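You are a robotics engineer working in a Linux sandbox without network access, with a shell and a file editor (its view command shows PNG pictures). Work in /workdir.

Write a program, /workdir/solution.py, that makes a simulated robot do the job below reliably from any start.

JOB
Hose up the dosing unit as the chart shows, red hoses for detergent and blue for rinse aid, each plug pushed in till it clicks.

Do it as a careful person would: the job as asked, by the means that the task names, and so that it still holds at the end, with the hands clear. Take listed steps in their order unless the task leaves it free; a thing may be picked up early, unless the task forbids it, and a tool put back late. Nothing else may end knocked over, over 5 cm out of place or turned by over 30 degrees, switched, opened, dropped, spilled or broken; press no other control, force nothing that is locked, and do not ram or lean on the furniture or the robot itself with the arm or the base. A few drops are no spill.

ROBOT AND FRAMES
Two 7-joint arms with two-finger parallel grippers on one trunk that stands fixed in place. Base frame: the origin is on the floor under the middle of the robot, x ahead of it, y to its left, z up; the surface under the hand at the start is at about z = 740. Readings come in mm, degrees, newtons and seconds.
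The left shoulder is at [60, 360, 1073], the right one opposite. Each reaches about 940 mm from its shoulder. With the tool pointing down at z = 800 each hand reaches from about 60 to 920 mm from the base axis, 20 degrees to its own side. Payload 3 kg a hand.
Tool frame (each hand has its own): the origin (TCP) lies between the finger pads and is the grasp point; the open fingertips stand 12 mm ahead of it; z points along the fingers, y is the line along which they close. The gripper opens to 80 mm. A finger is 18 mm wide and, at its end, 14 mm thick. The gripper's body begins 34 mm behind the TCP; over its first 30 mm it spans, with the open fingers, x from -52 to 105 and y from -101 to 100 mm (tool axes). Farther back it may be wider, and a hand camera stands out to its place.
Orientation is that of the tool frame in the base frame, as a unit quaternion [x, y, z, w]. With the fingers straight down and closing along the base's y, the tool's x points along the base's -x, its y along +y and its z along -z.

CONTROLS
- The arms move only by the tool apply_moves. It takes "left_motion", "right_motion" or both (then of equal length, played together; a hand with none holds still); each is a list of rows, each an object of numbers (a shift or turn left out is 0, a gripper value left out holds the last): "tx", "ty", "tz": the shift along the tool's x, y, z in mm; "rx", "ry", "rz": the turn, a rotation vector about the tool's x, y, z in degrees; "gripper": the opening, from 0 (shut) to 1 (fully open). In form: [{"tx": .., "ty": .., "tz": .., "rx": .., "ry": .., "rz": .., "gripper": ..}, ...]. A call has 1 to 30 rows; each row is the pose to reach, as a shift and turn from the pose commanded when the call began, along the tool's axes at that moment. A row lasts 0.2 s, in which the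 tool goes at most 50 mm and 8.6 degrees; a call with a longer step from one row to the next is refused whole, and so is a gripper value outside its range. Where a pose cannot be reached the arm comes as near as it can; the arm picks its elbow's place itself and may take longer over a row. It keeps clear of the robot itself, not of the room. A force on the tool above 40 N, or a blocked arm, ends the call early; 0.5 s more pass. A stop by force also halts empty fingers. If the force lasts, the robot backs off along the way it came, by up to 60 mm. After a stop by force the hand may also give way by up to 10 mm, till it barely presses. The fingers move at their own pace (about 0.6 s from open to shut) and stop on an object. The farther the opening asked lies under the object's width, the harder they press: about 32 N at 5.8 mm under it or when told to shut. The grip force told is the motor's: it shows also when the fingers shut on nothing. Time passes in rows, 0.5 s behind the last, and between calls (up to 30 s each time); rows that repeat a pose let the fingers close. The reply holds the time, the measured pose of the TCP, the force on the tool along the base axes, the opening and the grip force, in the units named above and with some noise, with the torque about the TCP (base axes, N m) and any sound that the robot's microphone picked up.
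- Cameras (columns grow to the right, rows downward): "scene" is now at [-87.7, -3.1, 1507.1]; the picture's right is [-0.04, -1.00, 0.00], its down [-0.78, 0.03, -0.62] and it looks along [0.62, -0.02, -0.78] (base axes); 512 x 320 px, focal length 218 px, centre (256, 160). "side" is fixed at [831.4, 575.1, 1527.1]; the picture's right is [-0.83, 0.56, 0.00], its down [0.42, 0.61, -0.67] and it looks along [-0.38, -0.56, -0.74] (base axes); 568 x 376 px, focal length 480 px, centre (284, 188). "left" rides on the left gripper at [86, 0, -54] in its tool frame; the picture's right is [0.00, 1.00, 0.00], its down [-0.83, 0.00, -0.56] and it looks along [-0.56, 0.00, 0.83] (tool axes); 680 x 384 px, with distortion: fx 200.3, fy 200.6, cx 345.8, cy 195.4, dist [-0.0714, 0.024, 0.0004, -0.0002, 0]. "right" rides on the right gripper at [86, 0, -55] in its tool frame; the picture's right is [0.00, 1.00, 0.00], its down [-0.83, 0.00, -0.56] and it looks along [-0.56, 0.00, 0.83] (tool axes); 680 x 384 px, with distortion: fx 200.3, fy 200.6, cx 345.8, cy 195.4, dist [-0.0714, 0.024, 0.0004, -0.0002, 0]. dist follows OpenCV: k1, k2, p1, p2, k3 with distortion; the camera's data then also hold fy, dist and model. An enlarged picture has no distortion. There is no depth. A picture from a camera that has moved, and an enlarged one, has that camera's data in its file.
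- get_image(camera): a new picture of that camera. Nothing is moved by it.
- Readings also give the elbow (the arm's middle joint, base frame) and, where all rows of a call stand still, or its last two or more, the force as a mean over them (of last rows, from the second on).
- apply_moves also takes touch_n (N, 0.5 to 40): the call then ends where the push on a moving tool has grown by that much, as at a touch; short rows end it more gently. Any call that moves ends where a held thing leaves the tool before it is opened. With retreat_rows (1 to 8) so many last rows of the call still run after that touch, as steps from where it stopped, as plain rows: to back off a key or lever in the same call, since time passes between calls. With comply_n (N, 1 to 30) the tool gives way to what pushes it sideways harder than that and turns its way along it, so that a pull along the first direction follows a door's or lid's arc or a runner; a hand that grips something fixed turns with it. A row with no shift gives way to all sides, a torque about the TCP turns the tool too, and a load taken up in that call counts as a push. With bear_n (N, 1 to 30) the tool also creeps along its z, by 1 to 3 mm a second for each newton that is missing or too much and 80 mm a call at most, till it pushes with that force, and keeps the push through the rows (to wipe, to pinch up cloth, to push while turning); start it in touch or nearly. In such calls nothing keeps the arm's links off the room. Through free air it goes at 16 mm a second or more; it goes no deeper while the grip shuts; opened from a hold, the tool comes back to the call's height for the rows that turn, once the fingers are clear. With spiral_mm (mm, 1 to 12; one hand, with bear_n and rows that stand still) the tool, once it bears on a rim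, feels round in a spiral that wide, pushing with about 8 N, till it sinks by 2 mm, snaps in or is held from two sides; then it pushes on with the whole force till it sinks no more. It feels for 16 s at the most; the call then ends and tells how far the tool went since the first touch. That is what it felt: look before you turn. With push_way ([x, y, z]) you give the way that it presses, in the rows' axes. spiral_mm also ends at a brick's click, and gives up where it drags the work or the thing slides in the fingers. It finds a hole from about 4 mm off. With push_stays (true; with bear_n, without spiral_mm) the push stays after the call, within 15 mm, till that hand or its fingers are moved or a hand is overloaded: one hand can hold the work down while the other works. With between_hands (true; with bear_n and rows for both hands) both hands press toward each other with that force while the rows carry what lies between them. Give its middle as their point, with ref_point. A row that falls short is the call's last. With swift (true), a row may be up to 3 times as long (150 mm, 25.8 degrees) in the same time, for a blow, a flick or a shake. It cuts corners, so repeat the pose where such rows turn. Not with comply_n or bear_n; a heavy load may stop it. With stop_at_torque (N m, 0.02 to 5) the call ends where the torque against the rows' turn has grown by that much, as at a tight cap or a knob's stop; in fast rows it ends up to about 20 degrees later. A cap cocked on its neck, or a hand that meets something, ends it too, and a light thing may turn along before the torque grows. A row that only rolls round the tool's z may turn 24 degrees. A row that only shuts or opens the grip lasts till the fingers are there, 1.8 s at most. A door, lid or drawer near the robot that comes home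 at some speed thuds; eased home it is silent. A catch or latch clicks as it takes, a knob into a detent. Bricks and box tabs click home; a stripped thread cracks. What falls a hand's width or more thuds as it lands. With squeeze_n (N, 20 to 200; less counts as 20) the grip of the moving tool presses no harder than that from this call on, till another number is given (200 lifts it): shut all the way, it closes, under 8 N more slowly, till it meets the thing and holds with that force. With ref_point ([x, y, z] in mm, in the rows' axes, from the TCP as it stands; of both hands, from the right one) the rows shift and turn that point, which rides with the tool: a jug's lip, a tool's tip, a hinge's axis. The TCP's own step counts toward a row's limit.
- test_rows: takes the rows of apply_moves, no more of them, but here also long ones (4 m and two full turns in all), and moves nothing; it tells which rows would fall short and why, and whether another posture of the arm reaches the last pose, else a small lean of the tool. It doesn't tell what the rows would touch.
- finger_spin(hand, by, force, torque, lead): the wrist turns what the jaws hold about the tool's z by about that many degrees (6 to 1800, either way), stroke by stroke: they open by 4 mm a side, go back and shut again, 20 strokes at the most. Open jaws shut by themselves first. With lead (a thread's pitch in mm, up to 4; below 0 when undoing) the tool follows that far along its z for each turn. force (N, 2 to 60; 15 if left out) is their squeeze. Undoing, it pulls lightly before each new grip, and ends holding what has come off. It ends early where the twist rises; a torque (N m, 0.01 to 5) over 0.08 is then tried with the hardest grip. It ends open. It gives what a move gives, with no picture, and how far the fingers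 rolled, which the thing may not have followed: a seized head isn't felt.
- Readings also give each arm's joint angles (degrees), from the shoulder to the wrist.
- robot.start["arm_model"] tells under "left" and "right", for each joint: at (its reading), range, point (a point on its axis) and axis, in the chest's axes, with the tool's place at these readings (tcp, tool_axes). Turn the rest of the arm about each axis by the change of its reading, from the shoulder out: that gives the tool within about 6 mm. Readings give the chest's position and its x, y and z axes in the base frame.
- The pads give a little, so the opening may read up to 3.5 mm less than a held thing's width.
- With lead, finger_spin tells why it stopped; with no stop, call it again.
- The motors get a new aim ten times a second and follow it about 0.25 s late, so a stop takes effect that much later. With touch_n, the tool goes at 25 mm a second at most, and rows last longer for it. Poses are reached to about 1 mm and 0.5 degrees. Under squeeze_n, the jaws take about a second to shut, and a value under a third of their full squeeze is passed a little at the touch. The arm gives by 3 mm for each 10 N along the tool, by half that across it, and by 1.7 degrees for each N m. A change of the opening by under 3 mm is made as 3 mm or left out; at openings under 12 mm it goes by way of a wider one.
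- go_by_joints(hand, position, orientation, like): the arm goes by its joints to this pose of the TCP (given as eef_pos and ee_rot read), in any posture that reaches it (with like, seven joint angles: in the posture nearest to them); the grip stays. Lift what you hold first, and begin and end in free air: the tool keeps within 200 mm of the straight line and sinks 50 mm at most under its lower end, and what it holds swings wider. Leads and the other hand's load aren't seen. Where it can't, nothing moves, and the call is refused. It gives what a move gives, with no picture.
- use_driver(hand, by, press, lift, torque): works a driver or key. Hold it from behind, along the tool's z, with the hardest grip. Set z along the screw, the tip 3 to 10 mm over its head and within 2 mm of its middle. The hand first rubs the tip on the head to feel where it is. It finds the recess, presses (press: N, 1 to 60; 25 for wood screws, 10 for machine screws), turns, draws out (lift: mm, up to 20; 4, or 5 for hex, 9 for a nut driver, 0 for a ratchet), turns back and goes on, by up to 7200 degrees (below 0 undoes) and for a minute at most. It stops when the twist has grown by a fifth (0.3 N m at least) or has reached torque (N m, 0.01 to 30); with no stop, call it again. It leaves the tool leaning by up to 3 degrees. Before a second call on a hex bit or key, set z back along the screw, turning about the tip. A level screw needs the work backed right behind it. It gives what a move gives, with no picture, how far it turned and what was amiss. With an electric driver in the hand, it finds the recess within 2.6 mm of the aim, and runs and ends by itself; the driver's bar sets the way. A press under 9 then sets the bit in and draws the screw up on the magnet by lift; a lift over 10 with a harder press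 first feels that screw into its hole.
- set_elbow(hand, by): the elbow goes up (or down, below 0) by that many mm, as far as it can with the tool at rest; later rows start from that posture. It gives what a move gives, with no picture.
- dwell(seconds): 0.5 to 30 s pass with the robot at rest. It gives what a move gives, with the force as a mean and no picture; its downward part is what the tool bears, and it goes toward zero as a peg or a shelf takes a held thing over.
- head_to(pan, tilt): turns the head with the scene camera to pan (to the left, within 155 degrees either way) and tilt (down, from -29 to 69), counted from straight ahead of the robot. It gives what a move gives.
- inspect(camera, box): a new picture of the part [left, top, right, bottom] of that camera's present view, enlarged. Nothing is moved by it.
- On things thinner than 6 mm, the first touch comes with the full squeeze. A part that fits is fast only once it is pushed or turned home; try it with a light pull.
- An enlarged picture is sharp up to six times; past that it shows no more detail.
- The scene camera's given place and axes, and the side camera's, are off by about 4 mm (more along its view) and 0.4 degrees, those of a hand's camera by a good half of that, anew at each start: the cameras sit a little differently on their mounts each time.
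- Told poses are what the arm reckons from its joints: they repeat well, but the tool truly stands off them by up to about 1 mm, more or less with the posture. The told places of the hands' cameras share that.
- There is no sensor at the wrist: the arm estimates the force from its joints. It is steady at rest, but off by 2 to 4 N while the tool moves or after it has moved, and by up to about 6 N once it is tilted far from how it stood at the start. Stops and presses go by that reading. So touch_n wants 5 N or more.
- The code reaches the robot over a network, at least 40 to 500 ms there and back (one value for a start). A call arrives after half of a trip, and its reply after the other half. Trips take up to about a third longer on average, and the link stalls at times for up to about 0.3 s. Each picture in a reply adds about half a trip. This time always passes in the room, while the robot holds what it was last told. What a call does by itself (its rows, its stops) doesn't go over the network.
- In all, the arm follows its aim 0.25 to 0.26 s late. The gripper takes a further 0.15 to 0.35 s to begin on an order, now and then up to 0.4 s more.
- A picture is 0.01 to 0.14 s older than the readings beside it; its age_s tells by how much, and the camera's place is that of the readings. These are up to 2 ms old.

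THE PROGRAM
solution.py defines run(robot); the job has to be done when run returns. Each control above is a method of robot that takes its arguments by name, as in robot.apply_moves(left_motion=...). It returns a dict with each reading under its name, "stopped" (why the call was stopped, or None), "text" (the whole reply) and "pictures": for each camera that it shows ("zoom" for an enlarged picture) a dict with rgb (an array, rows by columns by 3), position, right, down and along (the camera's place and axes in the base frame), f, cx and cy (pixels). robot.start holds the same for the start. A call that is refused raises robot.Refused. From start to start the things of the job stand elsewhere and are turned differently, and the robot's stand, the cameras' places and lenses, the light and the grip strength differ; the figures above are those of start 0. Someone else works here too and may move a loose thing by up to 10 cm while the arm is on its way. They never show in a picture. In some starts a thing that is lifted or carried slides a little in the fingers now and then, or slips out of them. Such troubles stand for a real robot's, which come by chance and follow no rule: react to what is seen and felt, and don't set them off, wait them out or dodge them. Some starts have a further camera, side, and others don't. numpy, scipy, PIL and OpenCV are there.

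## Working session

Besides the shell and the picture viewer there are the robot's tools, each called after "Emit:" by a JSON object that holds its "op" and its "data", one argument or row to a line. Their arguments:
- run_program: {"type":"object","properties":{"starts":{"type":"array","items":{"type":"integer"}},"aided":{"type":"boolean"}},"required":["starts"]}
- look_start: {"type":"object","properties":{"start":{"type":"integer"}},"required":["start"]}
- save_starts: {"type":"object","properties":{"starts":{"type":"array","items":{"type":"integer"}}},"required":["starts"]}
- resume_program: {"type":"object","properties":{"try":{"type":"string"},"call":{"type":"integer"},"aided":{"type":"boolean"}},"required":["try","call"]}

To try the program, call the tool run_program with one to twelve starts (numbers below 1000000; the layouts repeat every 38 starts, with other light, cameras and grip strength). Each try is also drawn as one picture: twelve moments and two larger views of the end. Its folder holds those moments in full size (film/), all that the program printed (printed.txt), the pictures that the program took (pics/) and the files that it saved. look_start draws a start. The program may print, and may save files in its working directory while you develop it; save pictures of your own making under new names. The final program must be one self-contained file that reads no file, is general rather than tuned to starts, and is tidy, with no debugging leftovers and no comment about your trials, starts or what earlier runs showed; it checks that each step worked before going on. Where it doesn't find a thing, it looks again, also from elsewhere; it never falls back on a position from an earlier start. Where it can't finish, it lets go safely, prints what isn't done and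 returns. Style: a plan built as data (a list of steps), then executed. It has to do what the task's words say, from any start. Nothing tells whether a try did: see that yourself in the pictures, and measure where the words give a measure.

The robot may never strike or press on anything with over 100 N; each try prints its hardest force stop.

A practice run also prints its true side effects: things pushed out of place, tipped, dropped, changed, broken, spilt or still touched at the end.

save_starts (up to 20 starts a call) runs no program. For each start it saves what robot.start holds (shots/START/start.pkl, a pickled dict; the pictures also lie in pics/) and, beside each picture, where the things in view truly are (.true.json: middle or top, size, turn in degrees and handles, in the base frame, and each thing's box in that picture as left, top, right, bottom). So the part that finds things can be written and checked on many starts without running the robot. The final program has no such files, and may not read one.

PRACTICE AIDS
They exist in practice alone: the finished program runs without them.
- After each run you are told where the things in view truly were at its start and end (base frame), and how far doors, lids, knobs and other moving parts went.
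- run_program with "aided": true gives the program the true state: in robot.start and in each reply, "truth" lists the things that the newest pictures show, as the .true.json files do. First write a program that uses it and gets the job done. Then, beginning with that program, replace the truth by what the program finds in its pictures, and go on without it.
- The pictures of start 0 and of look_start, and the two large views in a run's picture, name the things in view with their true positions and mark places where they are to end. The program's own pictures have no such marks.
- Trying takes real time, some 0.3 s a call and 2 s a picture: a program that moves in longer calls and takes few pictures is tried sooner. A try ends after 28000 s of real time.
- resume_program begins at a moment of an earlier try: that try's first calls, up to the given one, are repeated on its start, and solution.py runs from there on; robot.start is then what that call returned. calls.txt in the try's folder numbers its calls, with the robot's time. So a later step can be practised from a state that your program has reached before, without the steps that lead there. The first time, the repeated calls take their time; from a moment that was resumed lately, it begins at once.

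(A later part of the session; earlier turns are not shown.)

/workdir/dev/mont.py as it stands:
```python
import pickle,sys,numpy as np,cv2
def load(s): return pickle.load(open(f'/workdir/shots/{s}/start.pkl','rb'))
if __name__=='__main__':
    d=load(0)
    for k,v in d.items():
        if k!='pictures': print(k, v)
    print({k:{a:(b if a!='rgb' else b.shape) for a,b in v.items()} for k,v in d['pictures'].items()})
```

View /workdir/view/l0.png

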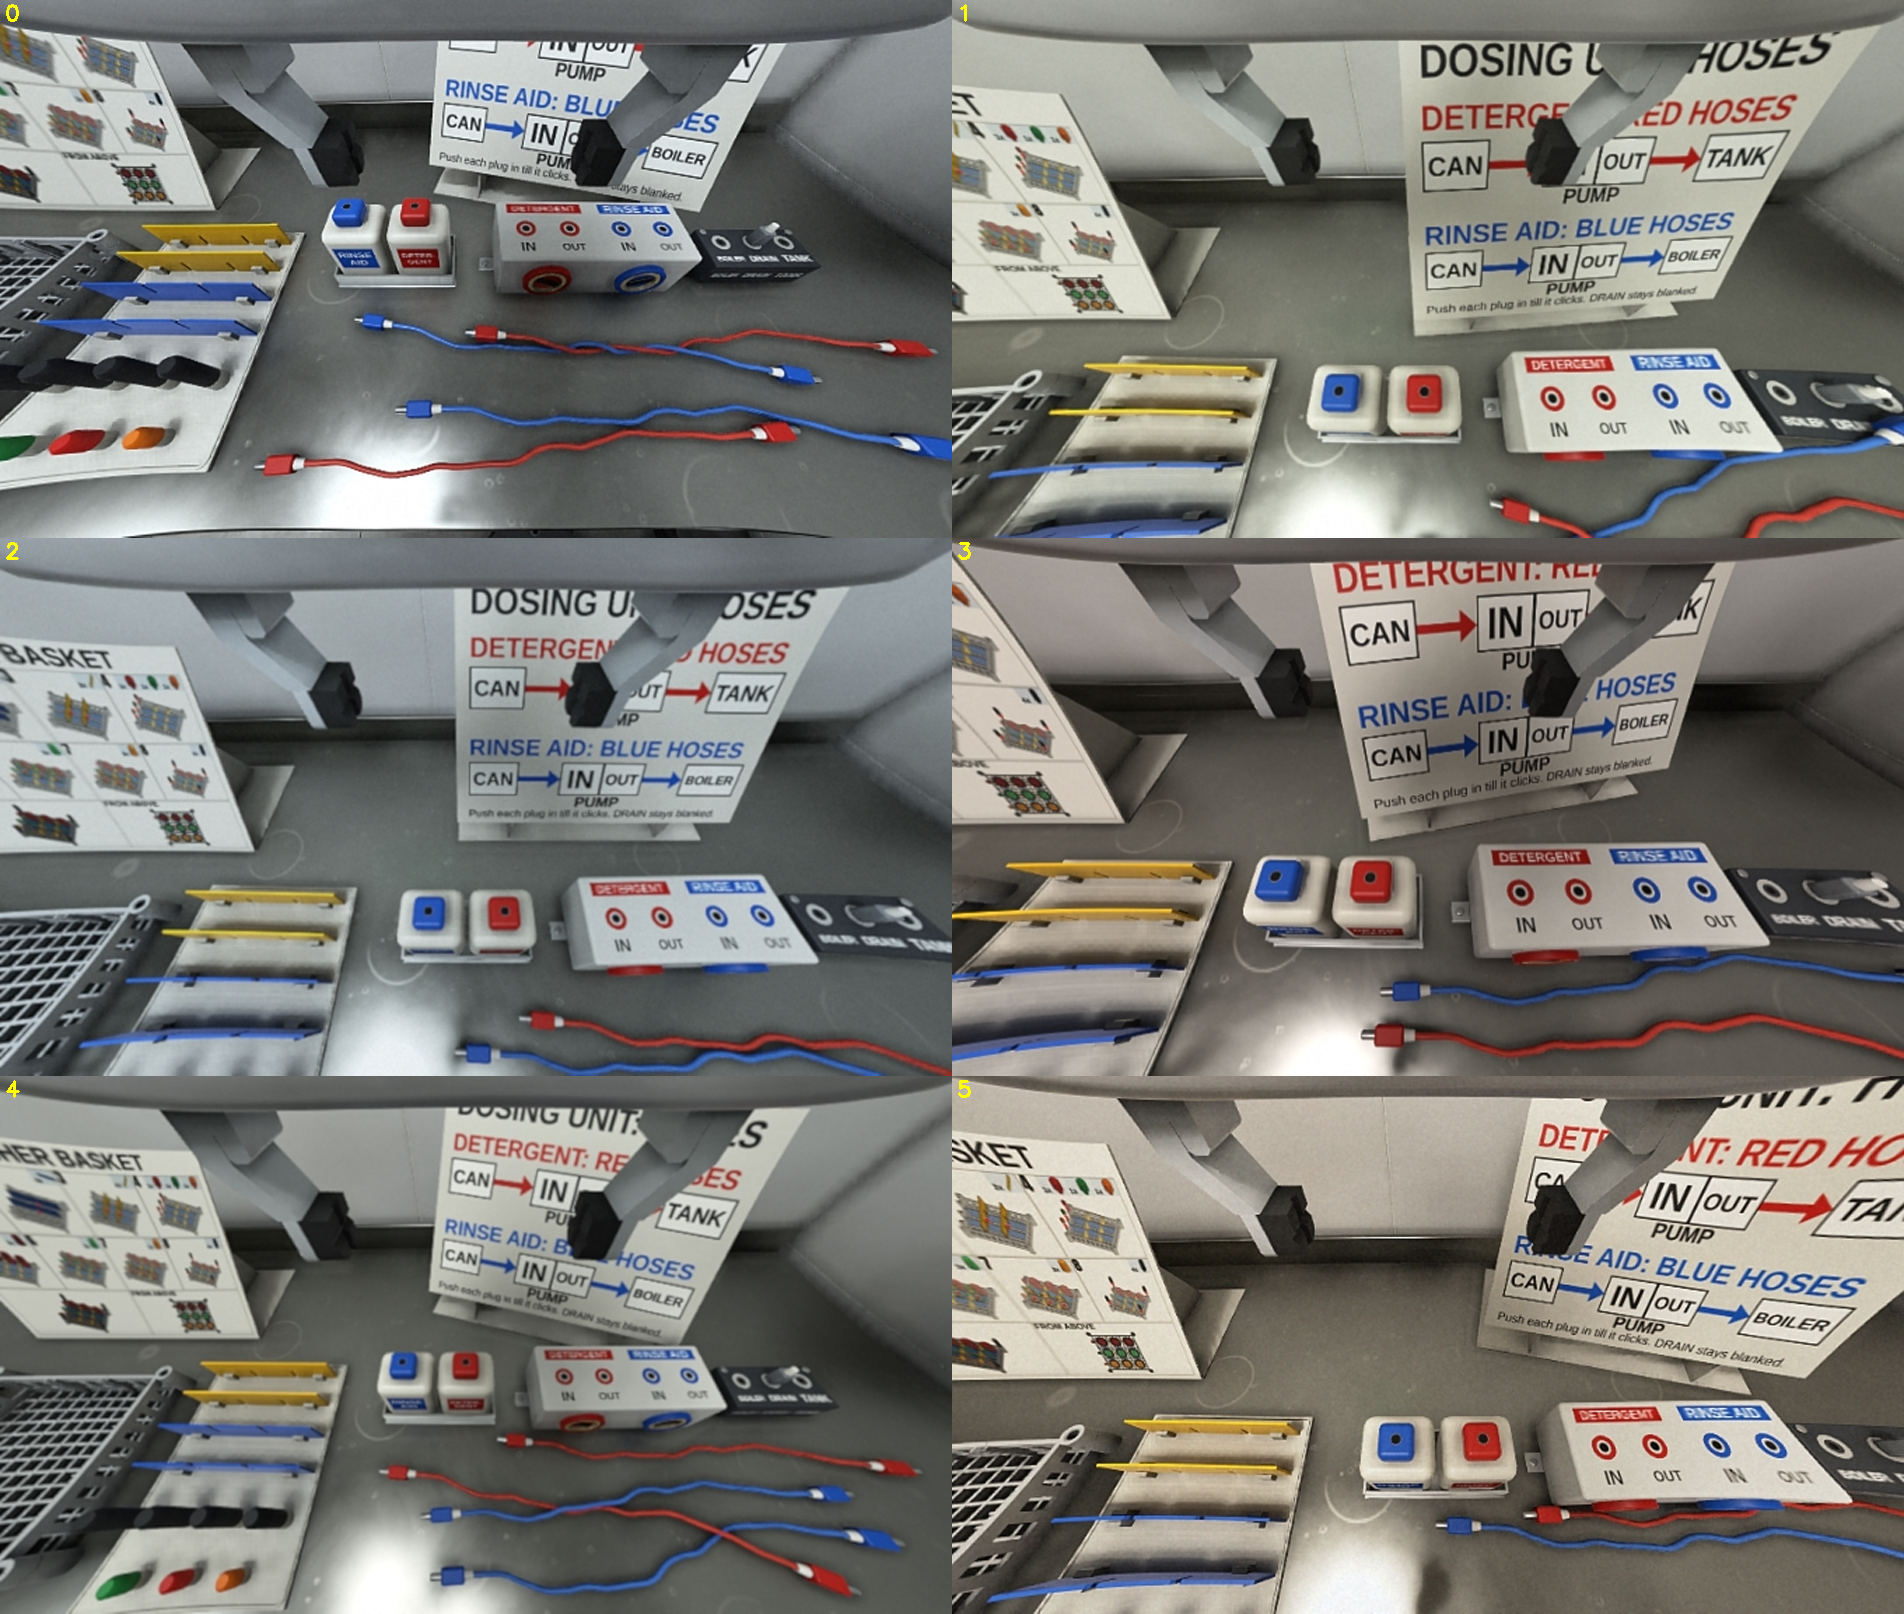

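View /workdir/view/r0.png

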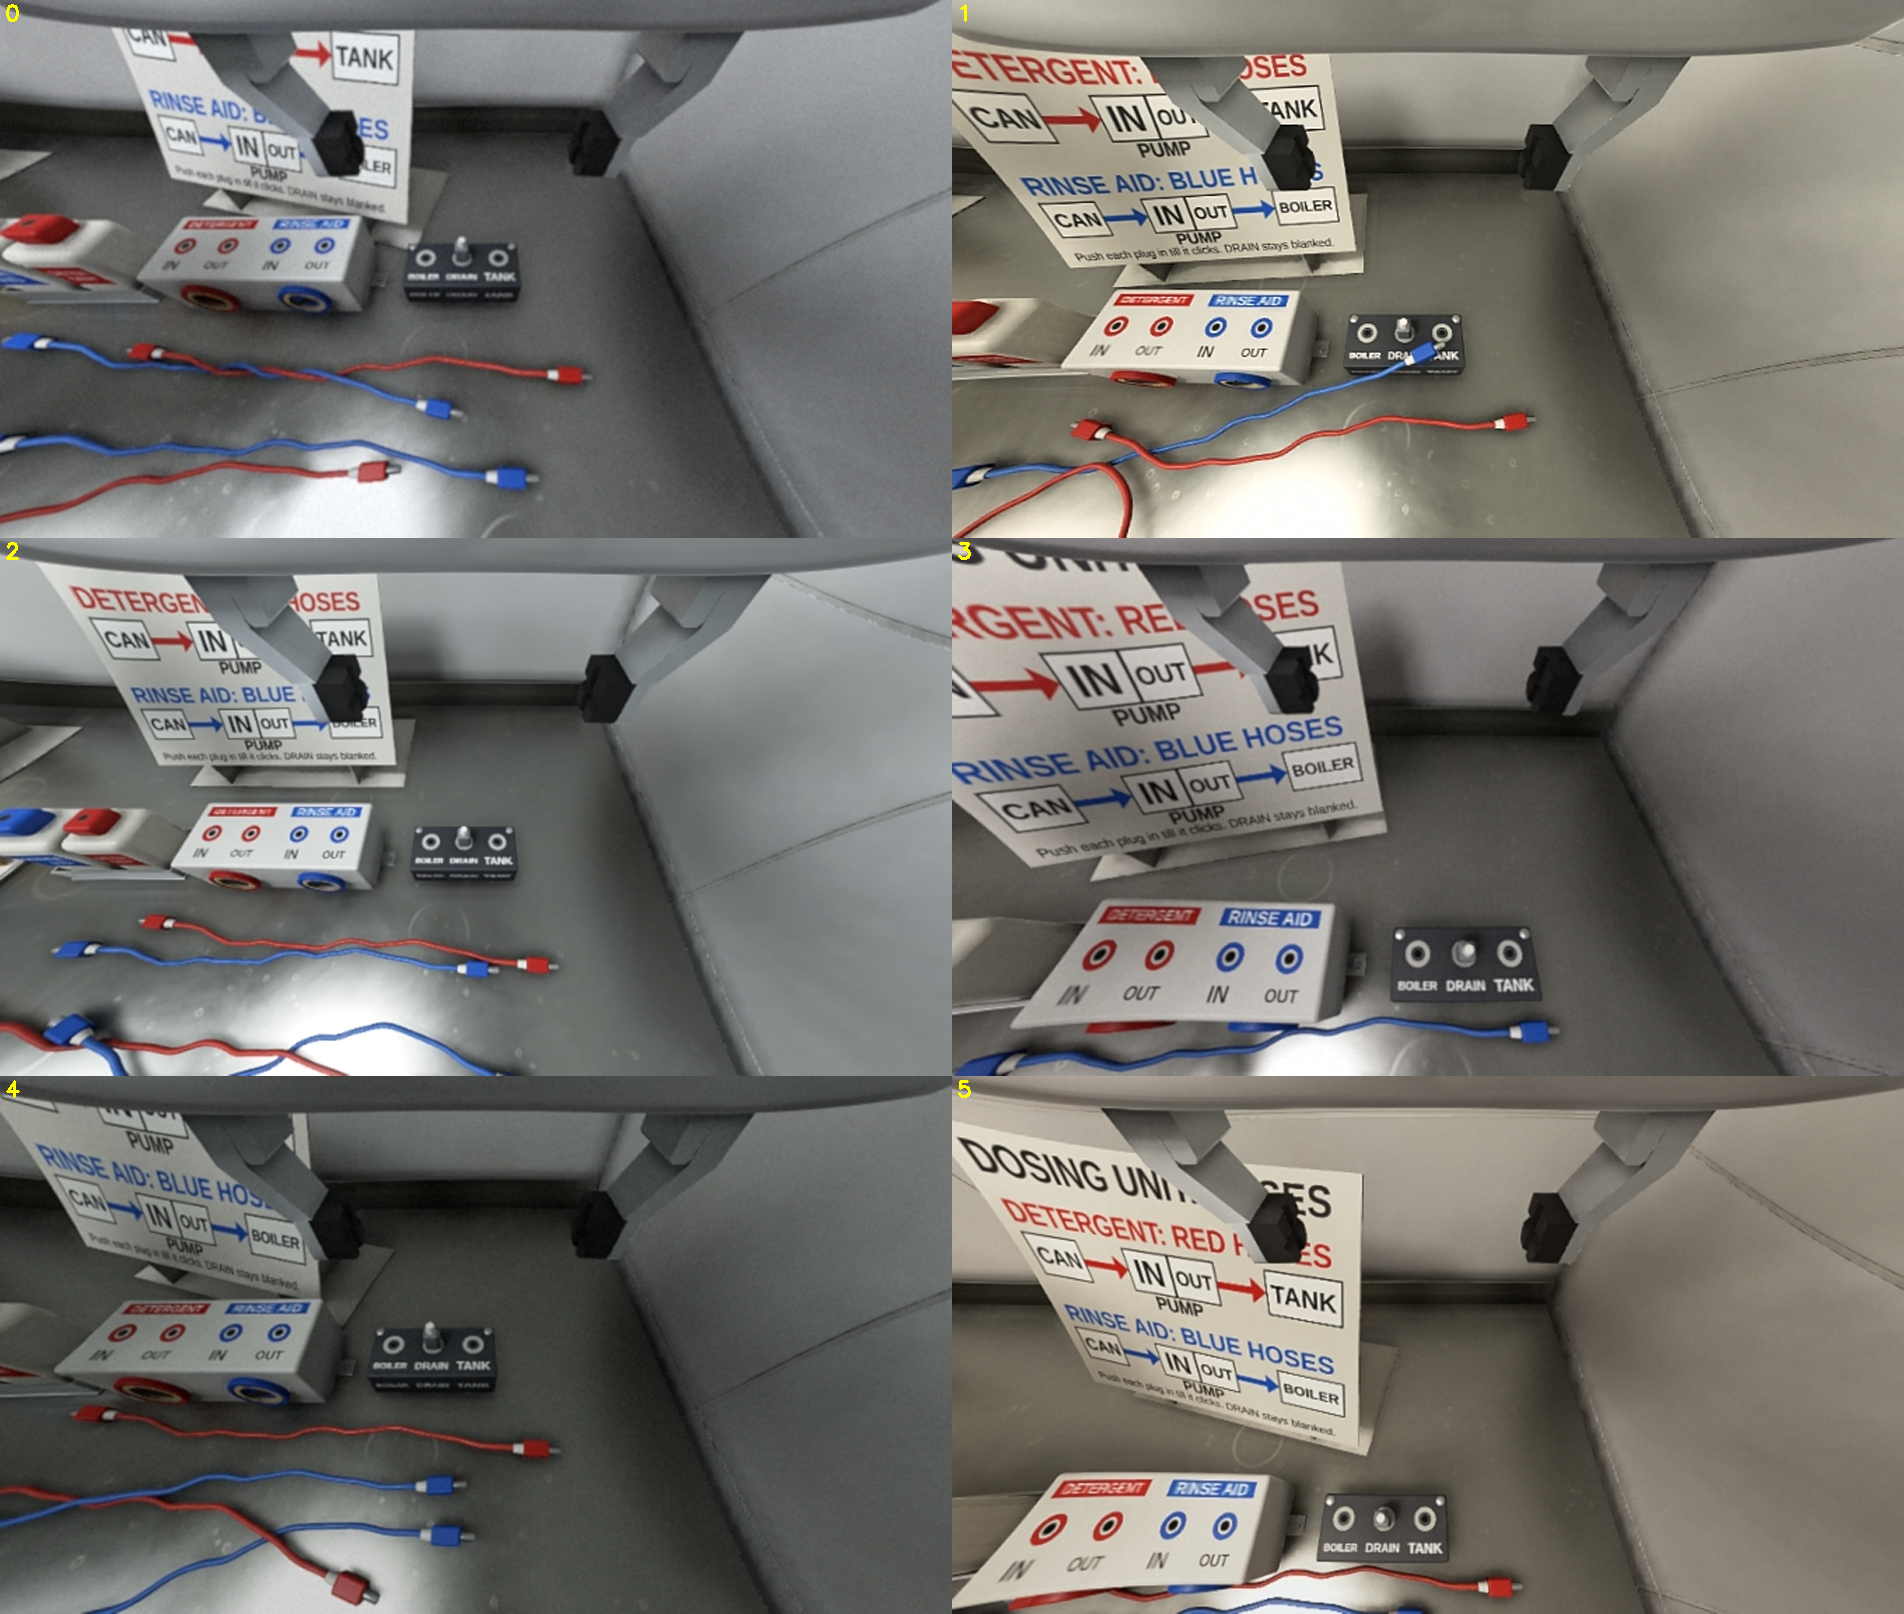

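View /workdir/view/sc1.png

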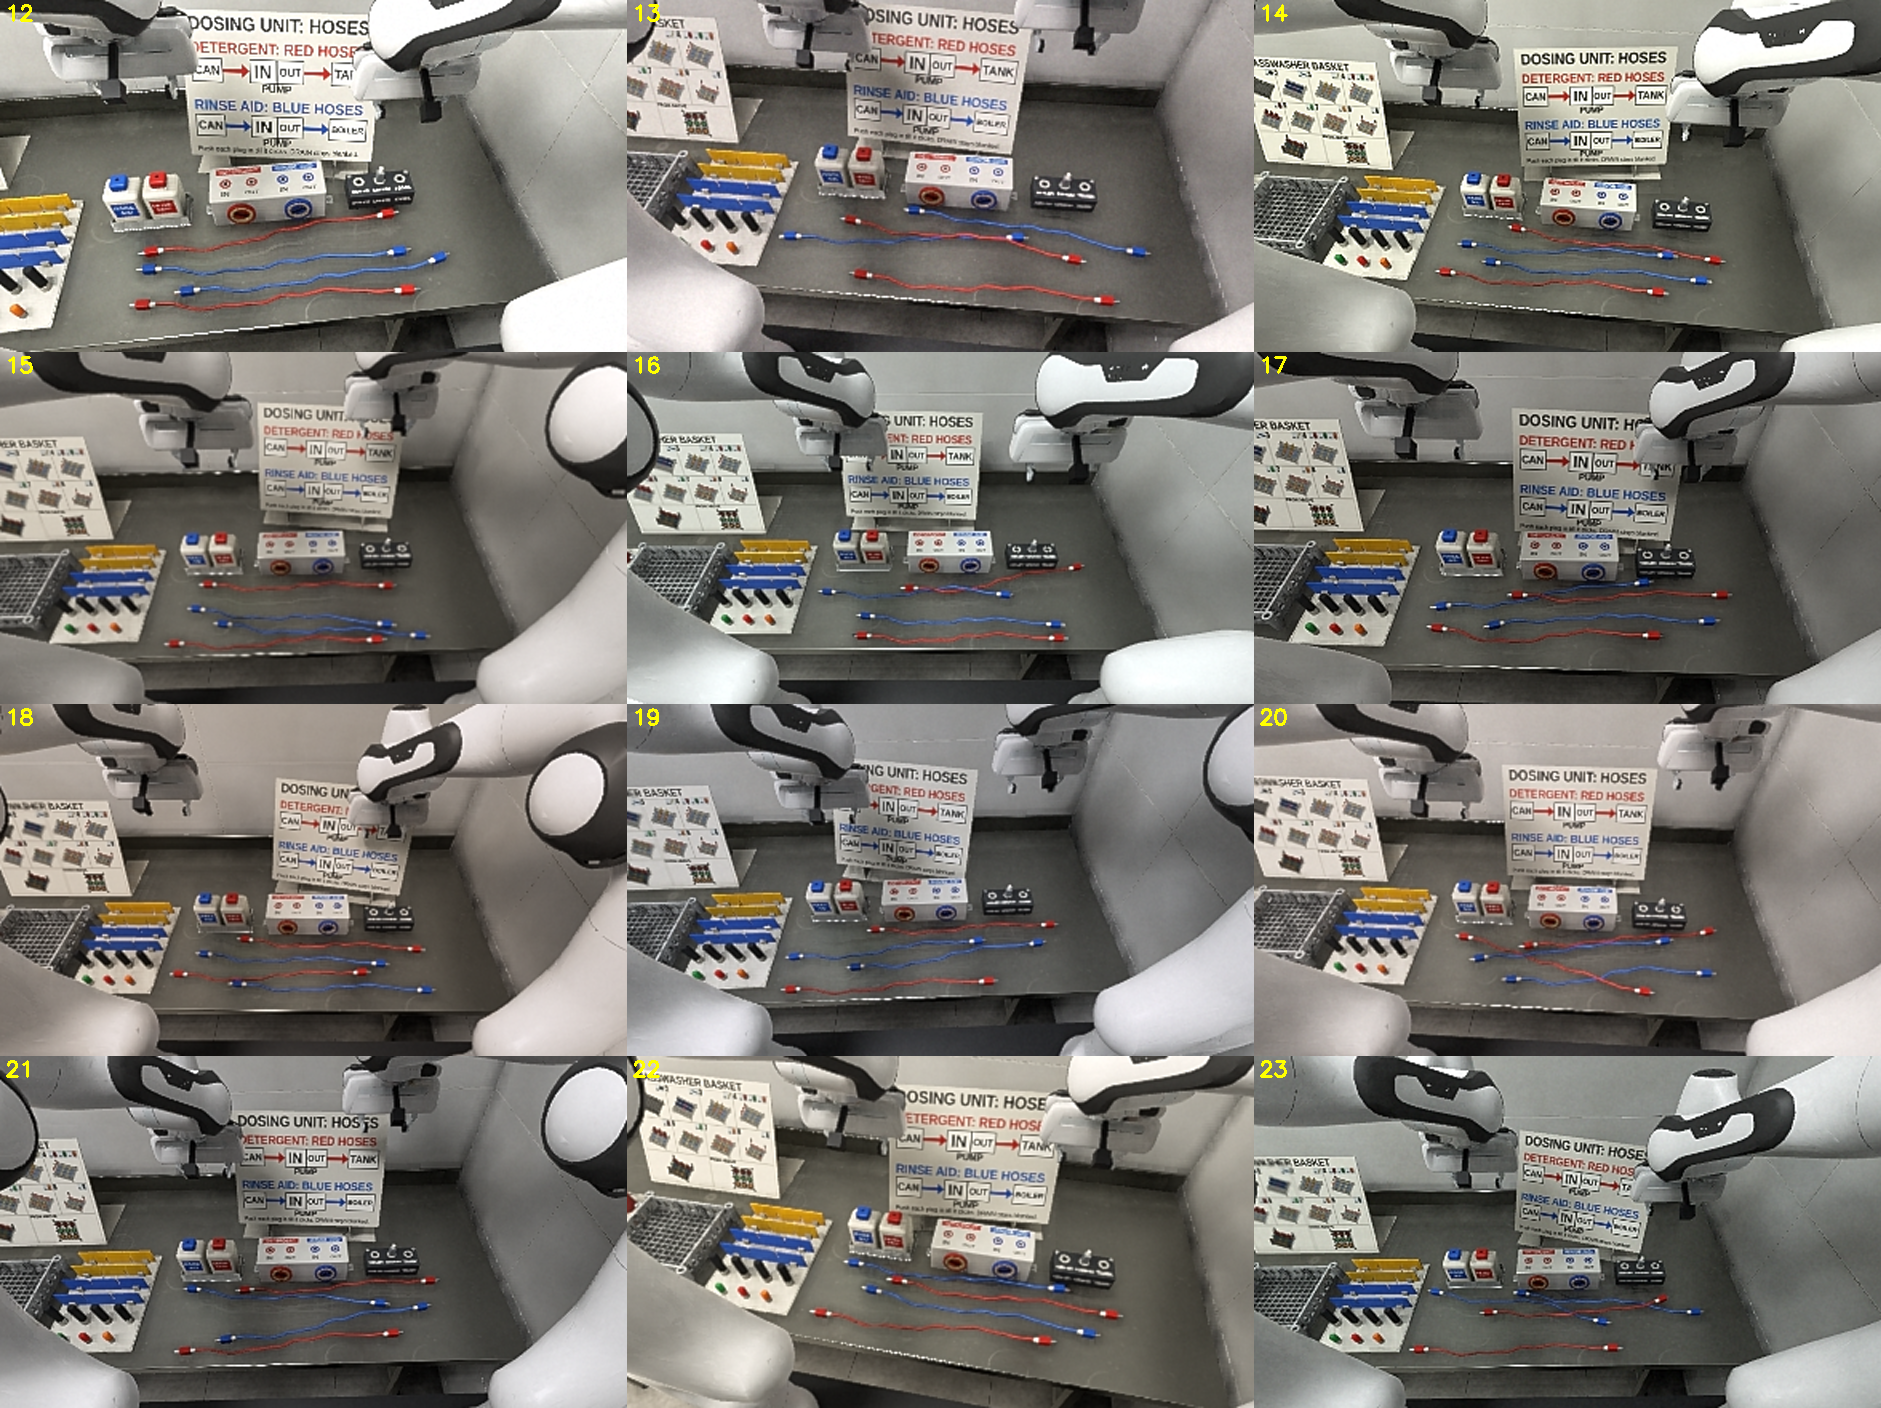

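View /workdir/view/sc2.png

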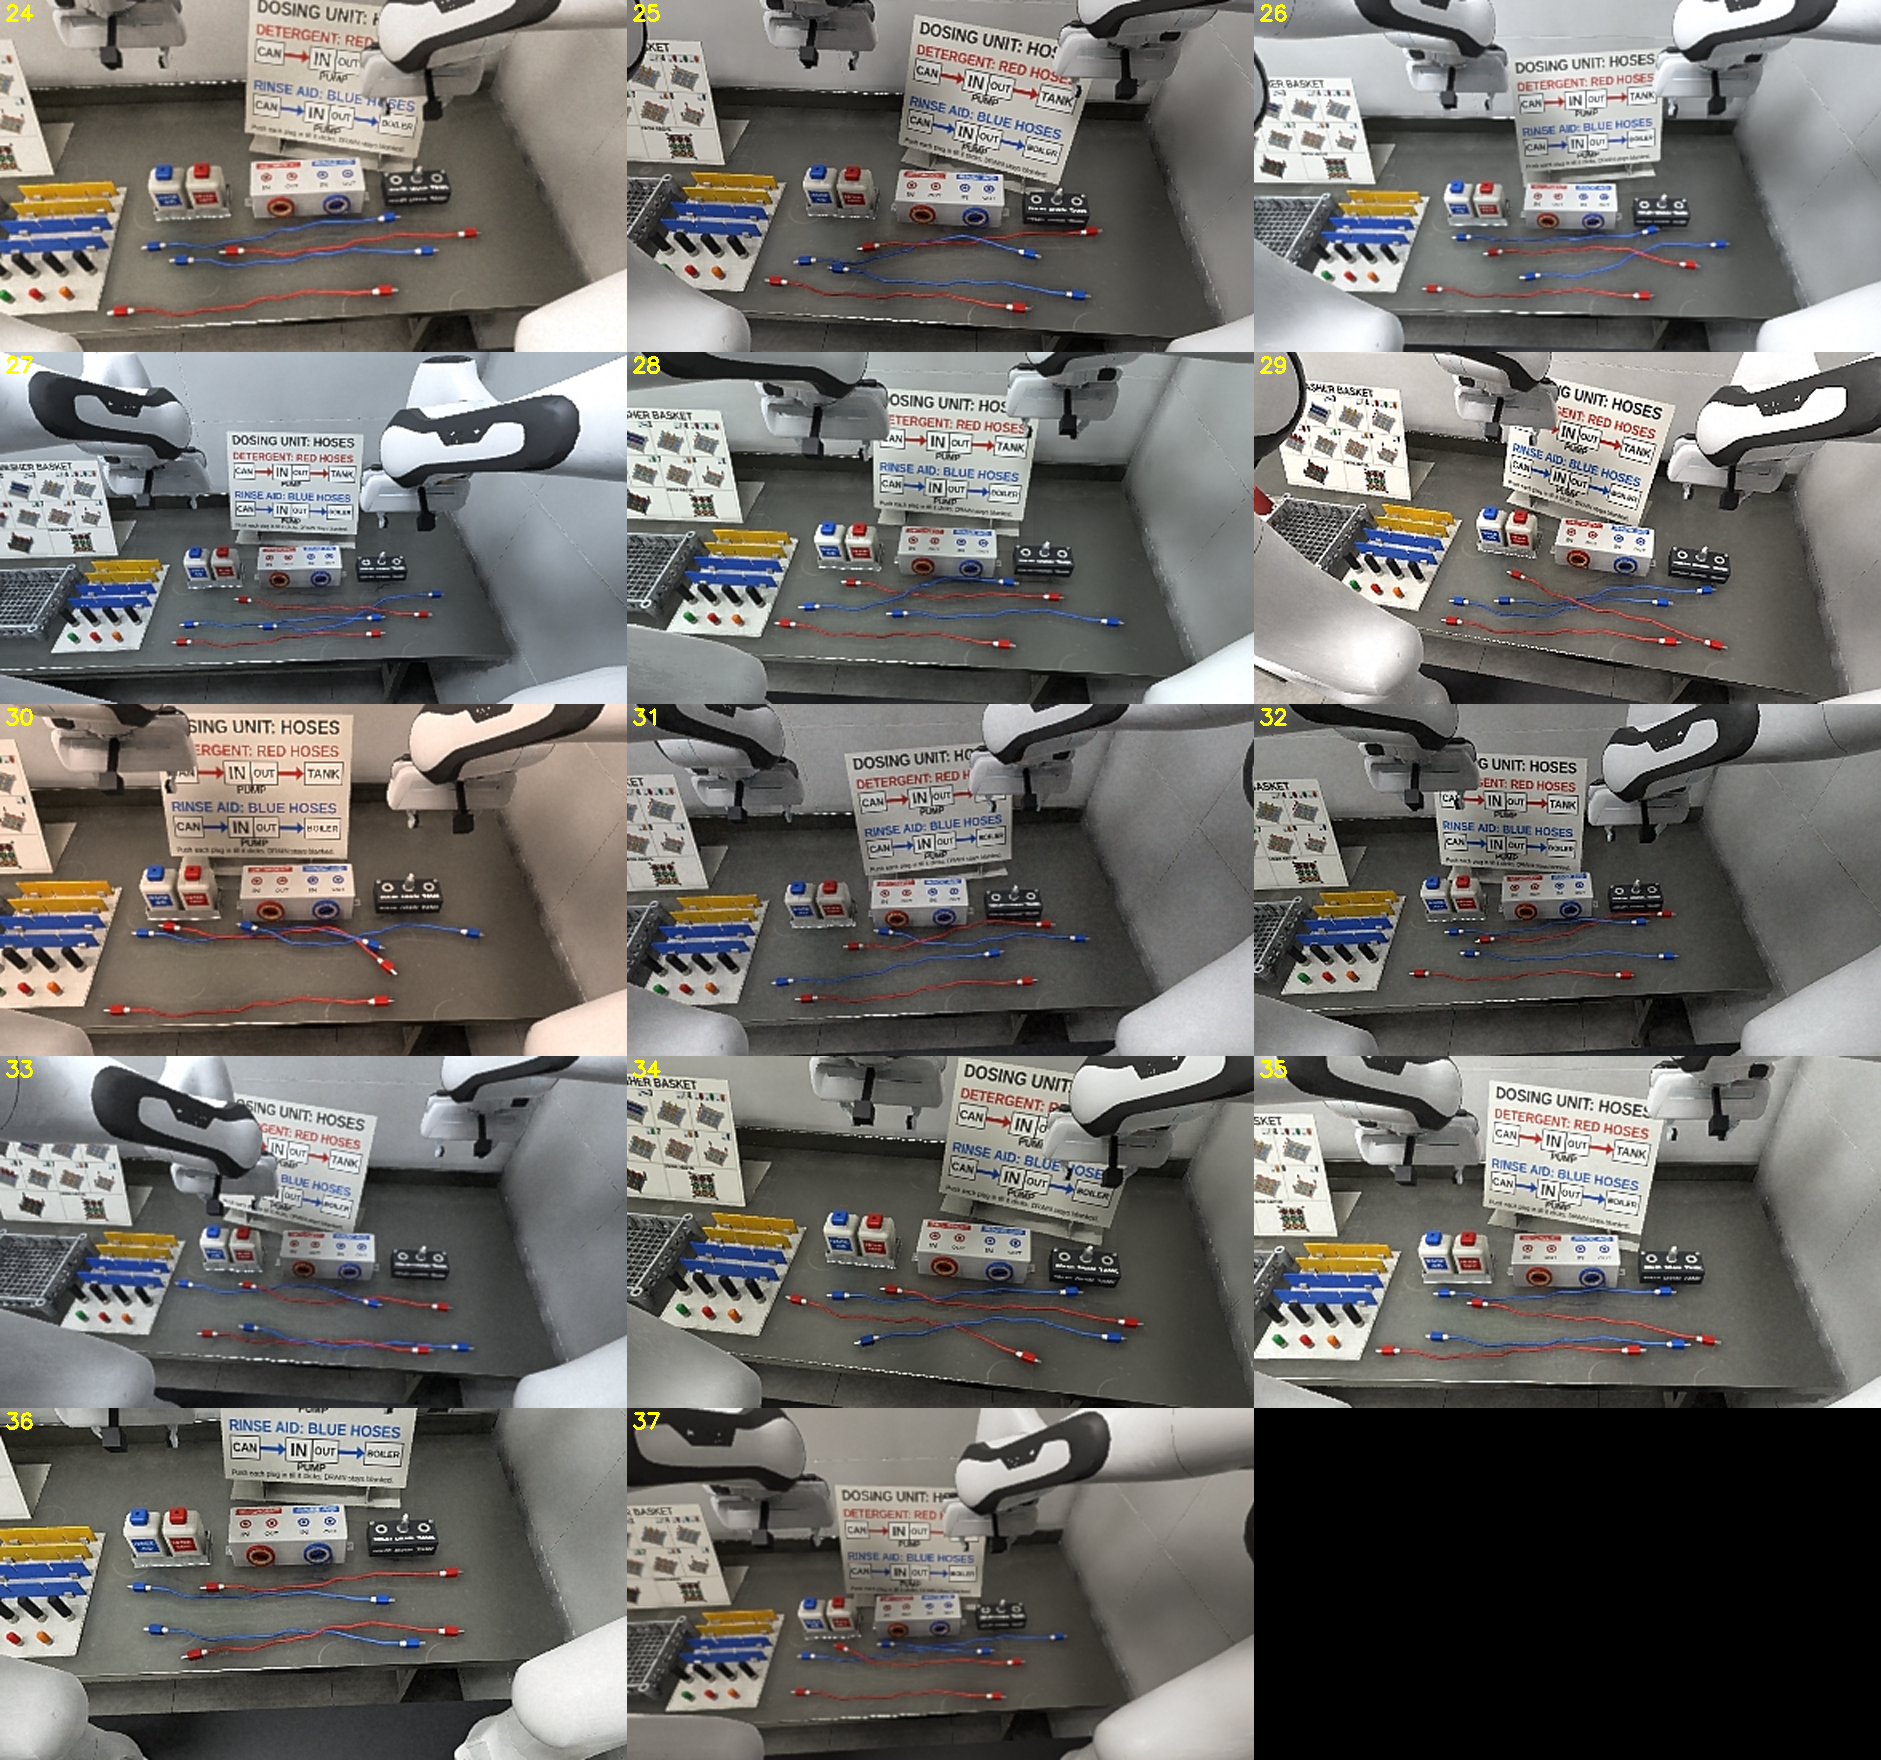

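```bash
cd /workdir; cat > dev/tr.py <<'E'
import sys,json,glob; sys.path.insert(0,'/workdir/dev')
from mont import *
def truth(s):
    out=[]
    for f in sorted(glob.glob(f'/workdir/shots/{s}/pics/*.true.json')):
        for t in json.load(open(f))['things']:
            if not any(t['name']==o['name'] and t['centre']==o['centre'] for o in out): out.append(t)
    return out
if __name__=='__main__':
  for s in range(38):
    d=load(s); T=truth(s)
    bp=[t for t in T if t['name']=='blanking plug']; ch=[t for t in T if t['name']=='hose chart']
    print(s,'side' in d['pictures'],'blank',[ (b['centre'],b['yaw']) for b in bp],'chart',[(c['centre'],c['yaw']) for c in ch],'chest',d['chest position'], 'f',d['pictures']['scene']['f'],d['pictures']['left']['f'],d['pictures']['left']['rgb'].shape)
    print('    ',' '.join(f"{t['name'][0]}({t['centre'][0]:.0f},{t['centre'][1]:.0f},{t['centre'][2]:.0f};{t['tilt']})" for t in T if 'hose plug' in t['name']))
E
python3 dev/tr.py
```

```text
0 True blank [([658.0, -235.0, 798.0], 90.0)] chart [([846.0, 19.0, 903.0], -105.0)] chest [0.2, 0.0, 1073.0] f 218.5 200.3 (384, 680, 3)
     r(397,377,748;90) r(423,-151,748;90) b(451,239,748;90) b(419,-287,748;90) r(538,162,749;87) r(516,-361,748;90) b(554,307,748;90) b(481,-212,748;90)
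1 True blank [([558.0, -285.0, 798.0], 90.0)] chart [([755.0, 5.0, 903.0], -86.0)] chest [-0.0, 0.1, 1072.9] f 256.0 200.3 (384, 680, 3)
     r(286,376,748;90) r(293,-31,754;90) b(343,247,748;90) b(317,-273,748;90) r(446,97,749;88) r(458,-421,748;90) b(412,193,748;90) b(530,-311,796;101)
2 True blank [([608.0, -285.0, 798.0], 90.0)] chart [([835.0, 39.0, 903.0], -90.0)] chest [0.2, -0.1, 1073.2] f 193.9 200.3 (384, 680, 3)
     r(406,280,748;90) r(329,-242,748;90) b(390,157,751;90) b(336,-345,748;90) r(497,146,748;90) r(452,-380,748;90) b(467,223,748;90) b(448,-304,748;90)
3 True blank [([558.0, -235.0, 798.0], 90.0)] chart [([775.0, 84.0, 903.0], -79.0)] chest [0.2, -0.1, 1073.2] f 212.8 200.3 (384, 680, 3)
     r(313,385,748;90) r(280,-141,748;90) b(346,209,748;90) b(391,-316,748;90) r(433,235,748;90) r(431,-292,748;90) b(469,219,748;90) b(488,-307,748;90)
4 True blank [([658.0, -335.0, 798.0], 90.0)] chart [([860.0, -17.0, 903.0], -107.0)] chest [0.0, -0.1, 1073.0] f 265.1 200.3 (384, 680, 3)
     r(538,240,748;90) r(425,-273,749;88) b(423,162,748;90) b(464,-357,748;90) r(582,74,748;90) r(544,-452,748;90) b(487,178,748;90) b(508,-349,748;90)
5 True blank [([558.0, -235.0, 798.0], 90.0)] chart [([775.0, -14.0, 903.0], -102.0)] chest [0.1, -0.0, 1073.0] f 228.3 200.3 (384, 680, 3)
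     r(297,191,748;90) r(398,-289,748;90) b(326,271,748;90) b(336,-255,748;90) r(491,156,748;90) r(489,-371,748;90) b(482,260,748;90) b(462,-267,748;90)
6 True blank [([608.0, -285.0, 798.0], 90.0)] chart [([812.0, 81.0, 903.0], -95.0)] chest [-0.1, 0.0, 1073.0] f 240.4 200.3 (384, 680, 3)
     r(328,308,748;90) r(361,-218,748;90) b(393,176,748;90) b(356,-350,748;90) r(515,121,748;90) r(415,-392,748;90) b(507,199,748;90) b(475,-326,748;90)
7 True blank [([558.0, -285.0, 798.0], 90.0)] chart [([774.0, 76.0, 903.0], -86.0)] chest [0.2, 0.1, 1072.9] f 238.0 200.3 (384, 680, 3)
     r(304,314,748;90) r(306,-213,748;90) b(331,204,748;90) b(375,-321,748;90) r(453,115,748;90) r(500,-410,748;90) b(473,285,748;90) b(394,-236,748;90)
8 True blank [([658.0, -285.0, 798.0], 90.0)] chart [([833.0, -110.0, 903.0], -82.0)] chest [0.2, 0.0, 1073.0] f 240.9 200.3 (384, 680, 3)
     r(407,234,748;90) r(393,-293,748;90) b(443,85,748;90) b(472,-441,748;90) r(568,77,748;90) r(613,-449,748;90) b(557,166,748;90) b(561,-361,748;90)
9 True blank [([558.0, -235.0, 798.0], 90.0)] chart [([718.0, 12.0, 903.0], -100.0)] chest [-0.1, 0.1, 1072.8] f 203.0 200.3 (384, 680, 3)
     r(283,304,748;90) r(276,-223,748;90) b(338,218,748;90) b(374,-310,748;90) r(458,180,748;90) r(484,-346,748;90) b(420,399,748;90) b(386,-126,748;90)
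10 True blank [([558.0, -235.0, 798.0], 90.0)] chart [([784.0, -38.0, 903.0], -92.0)] chest [-0.1, -0.2, 1073.1] f 227.5 200.3 (384, 680, 3)
     r(343,370,748;90) r(291,-155,748;90) b(350,297,748;90) b(304,-228,748;90) r(477,294,748;90) r(449,-231,748;90) b(413,356,748;90) b(491,-146,748;90)
11 True blank [([558.0, -285.0, 798.0], 90.0)] chart [([726.0, -123.0, 903.0], -104.0)] chest [-0.1, 0.2, 1073.1] f 259.4 200.3 (384, 680, 3)
     r(341,326,748;90) r(364,-200,748;90) b(318,169,751;90) b(302,-360,748;90) r(452,190,748;90) r(422,-333,748;90) b(475,326,748;90) b(488,-204,748;90)
12 True blank [([558.0, -235.0, 798.0], 90.0)] chart [([730.0, -31.0, 903.0], -100.0)] chest [0.1, 0.0, 1072.9] f 263.9 200.3 (384, 680, 3)
     r(317,284,748;90) r(290,-243,748;90) b(337,199,748;90) b(358,-328,748;90) r(441,280,748;90) r(487,-246,748;90) b(398,280,748;90) b(383,-248,748;90)
13 True blank [([558.0, -235.0, 798.0], 90.0)] chart [([740.0, 100.0, 903.0], -94.0)] chest [-0.1, -0.0, 1073.2] f 243.9 200.3 (384, 680, 3)
     r(291,217,748;90) r(278,-310,748;90) b(476,125,748;90) b(405,-398,748;90) r(433,271,748;90) r(372,-252,748;90) b(374,400,748;90) b(420,-126,748;90)
14 True blank [([558.0, -235.0, 798.0], 90.0)] chart [] chest [0.1, -0.1, 1073.1] f 218.4 200.3 (384, 680, 3)
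     r(320,362,748;90) r(315,-165,748;90) b(360,256,748;90) b(358,-271,748;90) r(474,211,748;90) r(421,-314,748;90) b(409,332,748;90) b(424,-195,748;90)
15 True blank [([558.0, -235.0, 798.0], 90.0)] chart [([792.0, -68.0, 903.0], -97.0)] chest [-0.0, 0.1, 1073.2] f 198.0 200.3 (384, 680, 3)
     r(278,354,748;90) r(274,-173,748;90) b(333,236,748;90) b(284,-289,748;90) r(467,297,748;90) r(446,-230,748;90) b(383,317,748;90) b(320,-206,748;90)
16 True blank [([558.0, -285.0, 798.0], 90.0)] chart [([774.0, 90.0, 903.0], -92.0)] chest [-0.1, 0.1, 1073.0] f 193.5 200.3 (384, 680, 3)
     r(282,209,748;90) r(274,-318,748;90) b(343,208,748;90) b(316,-319,748;90) r(436,91,751;90) r(518,-426,748;90) b(424,332,748;90) b(414,-192,748;90)
17 True blank [([558.0, -235.0, 798.0], 90.0)] chart [([701.0, -42.0, 903.0], -94.0)] chest [-0.0, 0.0, 1073.0] f 224.6 200.3 (384, 680, 3)
     r(340,336,748;90) r(334,-187,748;90) b(352,200,748;90) b(378,-326,748;90) r(443,153,749;88) r(457,-374,748;90) b(403,342,748;90) b(493,-177,748;90)
18 True blank [([558.0, -235.0, 798.0], 90.0)] chart [([745.0, -82.0, 903.0], -100.0)] chest [-0.1, 0.0, 1072.9] f 191.4 200.3 (384, 680, 3)
     r(351,389,748;90) r(360,-138,748;90) b(321,216,748;90) b(303,-311,748;90) r(477,216,748;90) r(441,-310,748;90) b(421,332,748;90) b(389,-194,748;90)
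19 True blank [([558.0, -235.0, 798.0], 90.0)] chart [([749.0, 81.0, 903.0], -103.0)] chest [-0.3, -0.1, 1073.0] f 194.0 200.3 (384, 680, 3)
     r(278,380,748;90) r(283,-147,748;90) b(341,218,748;90) b(402,-305,748;90) r(467,172,748;90) r(466,-355,748;90) b(381,394,748;90) b(416,-132,748;90)
20 True blank [([558.0, -235.0, 798.0], 90.0)] chart [([752.0, 18.0, 903.0], -90.0)] chest [0.0, 0.2, 1073.0] f 201.6 200.3 (384, 680, 3)
     r(451,330,748;90) r(303,-177,748;90) b(320,173,748;90) b(367,-346,748;90) r(431,142,748;90) r(511,-381,748;90) b(380,272,748;90) b(469,-249,748;90)
21 True blank [([558.0, -235.0, 798.0], 90.0)] chart [([762.0, -4.0, 903.0], -94.0)] chest [0.1, -0.0, 1073.0] f 207.2 200.3 (384, 680, 3)
     r(286,318,748;90) r(321,-208,748;90) b(315,221,748;90) b(400,-300,748;90) r(470,186,748;90) r(487,-341,748;90) b(478,335,748;90) b(414,-188,748;90)
22 True blank [([558.0, -235.0, 798.0], 90.0)] chart [([729.0, 81.0, 903.0], -85.0)] chest [0.1, 0.1, 1073.0] f 232.3 200.3 (384, 680, 3)
     r(310,373,748;90) r(336,-153,748;90) b(471,345,748;90) b(490,-183,748;90) r(438,220,748;90) r(436,-307,748;90) b(398,274,748;90) b(374,-252,748;90)
23 True blank [([558.0, -235.0, 798.0], 90.0)] chart [([743.0, -58.0, 903.0], -105.0)] chest [-0.0, 0.1, 1073.0] f 192.5 200.3 (384, 680, 3)
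     r(295,399,748;90) r(294,-128,748;90) b(483,137,748;90) b(407,-383,748;90) r(413,228,748;90) r(457,-294,749;89) b(491,402,748;90) b(377,-106,748;90)
24 True blank [([558.0, -285.0, 798.0], 90.0)] chart [([755.0, -115.0, 903.0], -106.0)] chest [0.0, -0.1, 1073.1] f 261.6 200.3 (384, 680, 3)
     r(282,353,748;90) r(293,-174,748;90) b(432,312,748;90) b(477,-213,748;90) r(409,142,748;90) r(422,-385,748;90) b(393,248,748;90) b(382,-279,748;90)
25 True blank [([558.0, -235.0, 798.0], 90.0)] chart [([743.0, -64.0, 903.0], -107.0)] chest [0.0, -0.1, 1072.9] f 248.0 200.3 (384, 680, 3)
     r(317,388,748;90) r(287,-138,748;90) b(357,260,748;90) b(324,-266,748;90) r(419,203,749;90) r(498,-320,748;90) b(373,339,748;90) b(423,-170,748;90)
26 True blank [([558.0, -235.0, 798.0], 90.0)] chart [([787.0, -25.0, 903.0], -82.0)] chest [-0.0, -0.2, 1073.0] f 213.0 200.3 (384, 680, 3)
     r(300,361,748;90) r(292,-166,748;90) b(340,120,748;90) b(451,-386,748;90) r(412,227,748;90) r(384,-294,748;90) b(459,321,748;90) b(496,-206,748;90)
27 True blank [([658.0, -235.0, 798.0], 90.0)] chart [] chest [-0.0, -0.1, 1073.1] f 206.7 200.3 (384, 680, 3)
     r(408,342,748;90) r(416,-185,748;90) b(451,113,748;90) b(550,-389,748;90) r(550,192,748;90) r(477,-330,748;90) b(465,334,748;90) b(470,-195,749;89)
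28 True blank [([558.0, -235.0, 798.0], 90.0)] chart [([768.0, 21.0, 903.0], -94.0)] chest [-0.1, 0.2, 1073.0] f 225.2 200.3 (384, 680, 3)
     r(327,403,748;90) r(301,-123,748;90) b(371,137,748;90) b(376,-388,748;90) r(459,270,748;90) r(443,-256,748;90) b(378,358,748;90) b(483,-143,748;90)
29 True blank [([558.0, -235.0, 798.0], 90.0)] chart [([760.0, 120.0, 903.0], -104.0)] chest [-0.1, 0.1, 1072.9] f 219.9 200.3 (384, 680, 3)
     r(275,357,748;90) r(315,-168,748;90) b(355,248,748;90) b(481,-259,748;90) r(440,240,748;90) r(326,-274,748;90) b(332,360,748;90) b(422,-148,748;90)
30 True blank [([558.0, -235.0, 798.0], 90.0)] chart [([741.0, 109.0, 903.0], -93.0)] chest [-0.1, 0.0, 1073.0] f 259.2 200.3 (384, 680, 3)
     r(278,381,748;90) r(285,-146,748;90) b(481,138,749;88) b(449,-371,748;90) r(484,314,748;90) r(365,-169,748;90) b(467,370,748;90) b(422,-145,750;83)
31 True blank [([558.0, -235.0, 798.0], 90.0)] chart [([757.0, -27.0, 903.0], -83.0)] chest [0.1, 0.0, 1073.0] f 219.9 200.3 (384, 680, 3)
     r(292,292,748;90) r(315,-234,748;90) b(482,121,748;90) b(435,-397,748;90) r(437,197,748;90) r(486,-318,748;90) b(341,358,748;90) b(400,-166,748;90)
32 True blank [([608.0, -235.0, 798.0], 90.0)] chart [([791.0, 116.0, 903.0], -99.0)] chest [0.0, -0.1, 1073.2] f 214.2 200.3 (384, 680, 3)
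     r(380,353,748;90) r(347,-173,748;90) b(512,285,748;90) b(519,-240,748;90) r(479,196,748;90) r(544,-320,748;90) b(436,233,748;90) b(399,-293,748;90)
33 True blank [([558.0, -235.0, 798.0], 90.0)] chart [([754.0, 134.0, 903.0], -104.0)] chest [0.1, -0.1, 1072.9] f 215.3 200.3 (384, 680, 3)
     r(302,306,748;90) r(294,-222,749;90) b(326,207,748;90) b(308,-318,748;90) r(458,234,749;89) r(421,-286,748;90) b(450,408,748;90) b(420,-108,749;88)
34 True blank [([558.0, -235.0, 798.0], 90.0)] chart [([774.0, -101.0, 903.0], -101.0)] chest [-0.1, 0.1, 1072.9] f 256.8 200.3 (384, 680, 3)
     r(389,402,748;90) r(309,-114,748;90) b(306,222,748;90) b(378,-290,748;90) r(441,197,749;87) r(419,-329,748;90) b(411,313,748;90) b(487,-209,748;90)
35 True blank [([608.0, -235.0, 798.0], 90.0)] chart [([815.0, 17.0, 903.0], -104.0)] chest [0.0, 0.1, 1073.2] f 258.0 200.3 (384, 680, 3)
     r(360,397,748;90) r(371,-130,748;90) b(398,300,748;90) b(388,-227,748;90) r(491,226,748;90) r(399,-294,748;90) b(520,309,748;90) b(535,-218,748;90)
36 True blank [([558.0, -235.0, 798.0], 90.0)] chart [([782.0, -55.0, 903.0], -97.0)] chest [0.0, -0.0, 1073.0] f 263.2 200.3 (384, 680, 3)
     r(279,214,748;90) r(310,-307,748;90) b(341,298,748;90) b(286,-224,748;90) r(442,190,748;90) r(459,-337,748;90) b(449,347,748;90) b(393,-177,748;90)
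37 True blank [([558.0, -235.0, 798.0], 90.0)] chart [([712.0, 26.0, 903.0], -95.0)] chest [-0.0, -0.0, 1073.0] f 194.5 200.3 (384, 680, 3)
     r(324,344,748;90) r(282,-181,748;90) b(471,123,748;90) b(470,-404,748;90) r(469,256,749;88) r(387,-257,748;90) b(442,351,748;90) b(429,-174,748;90)
```

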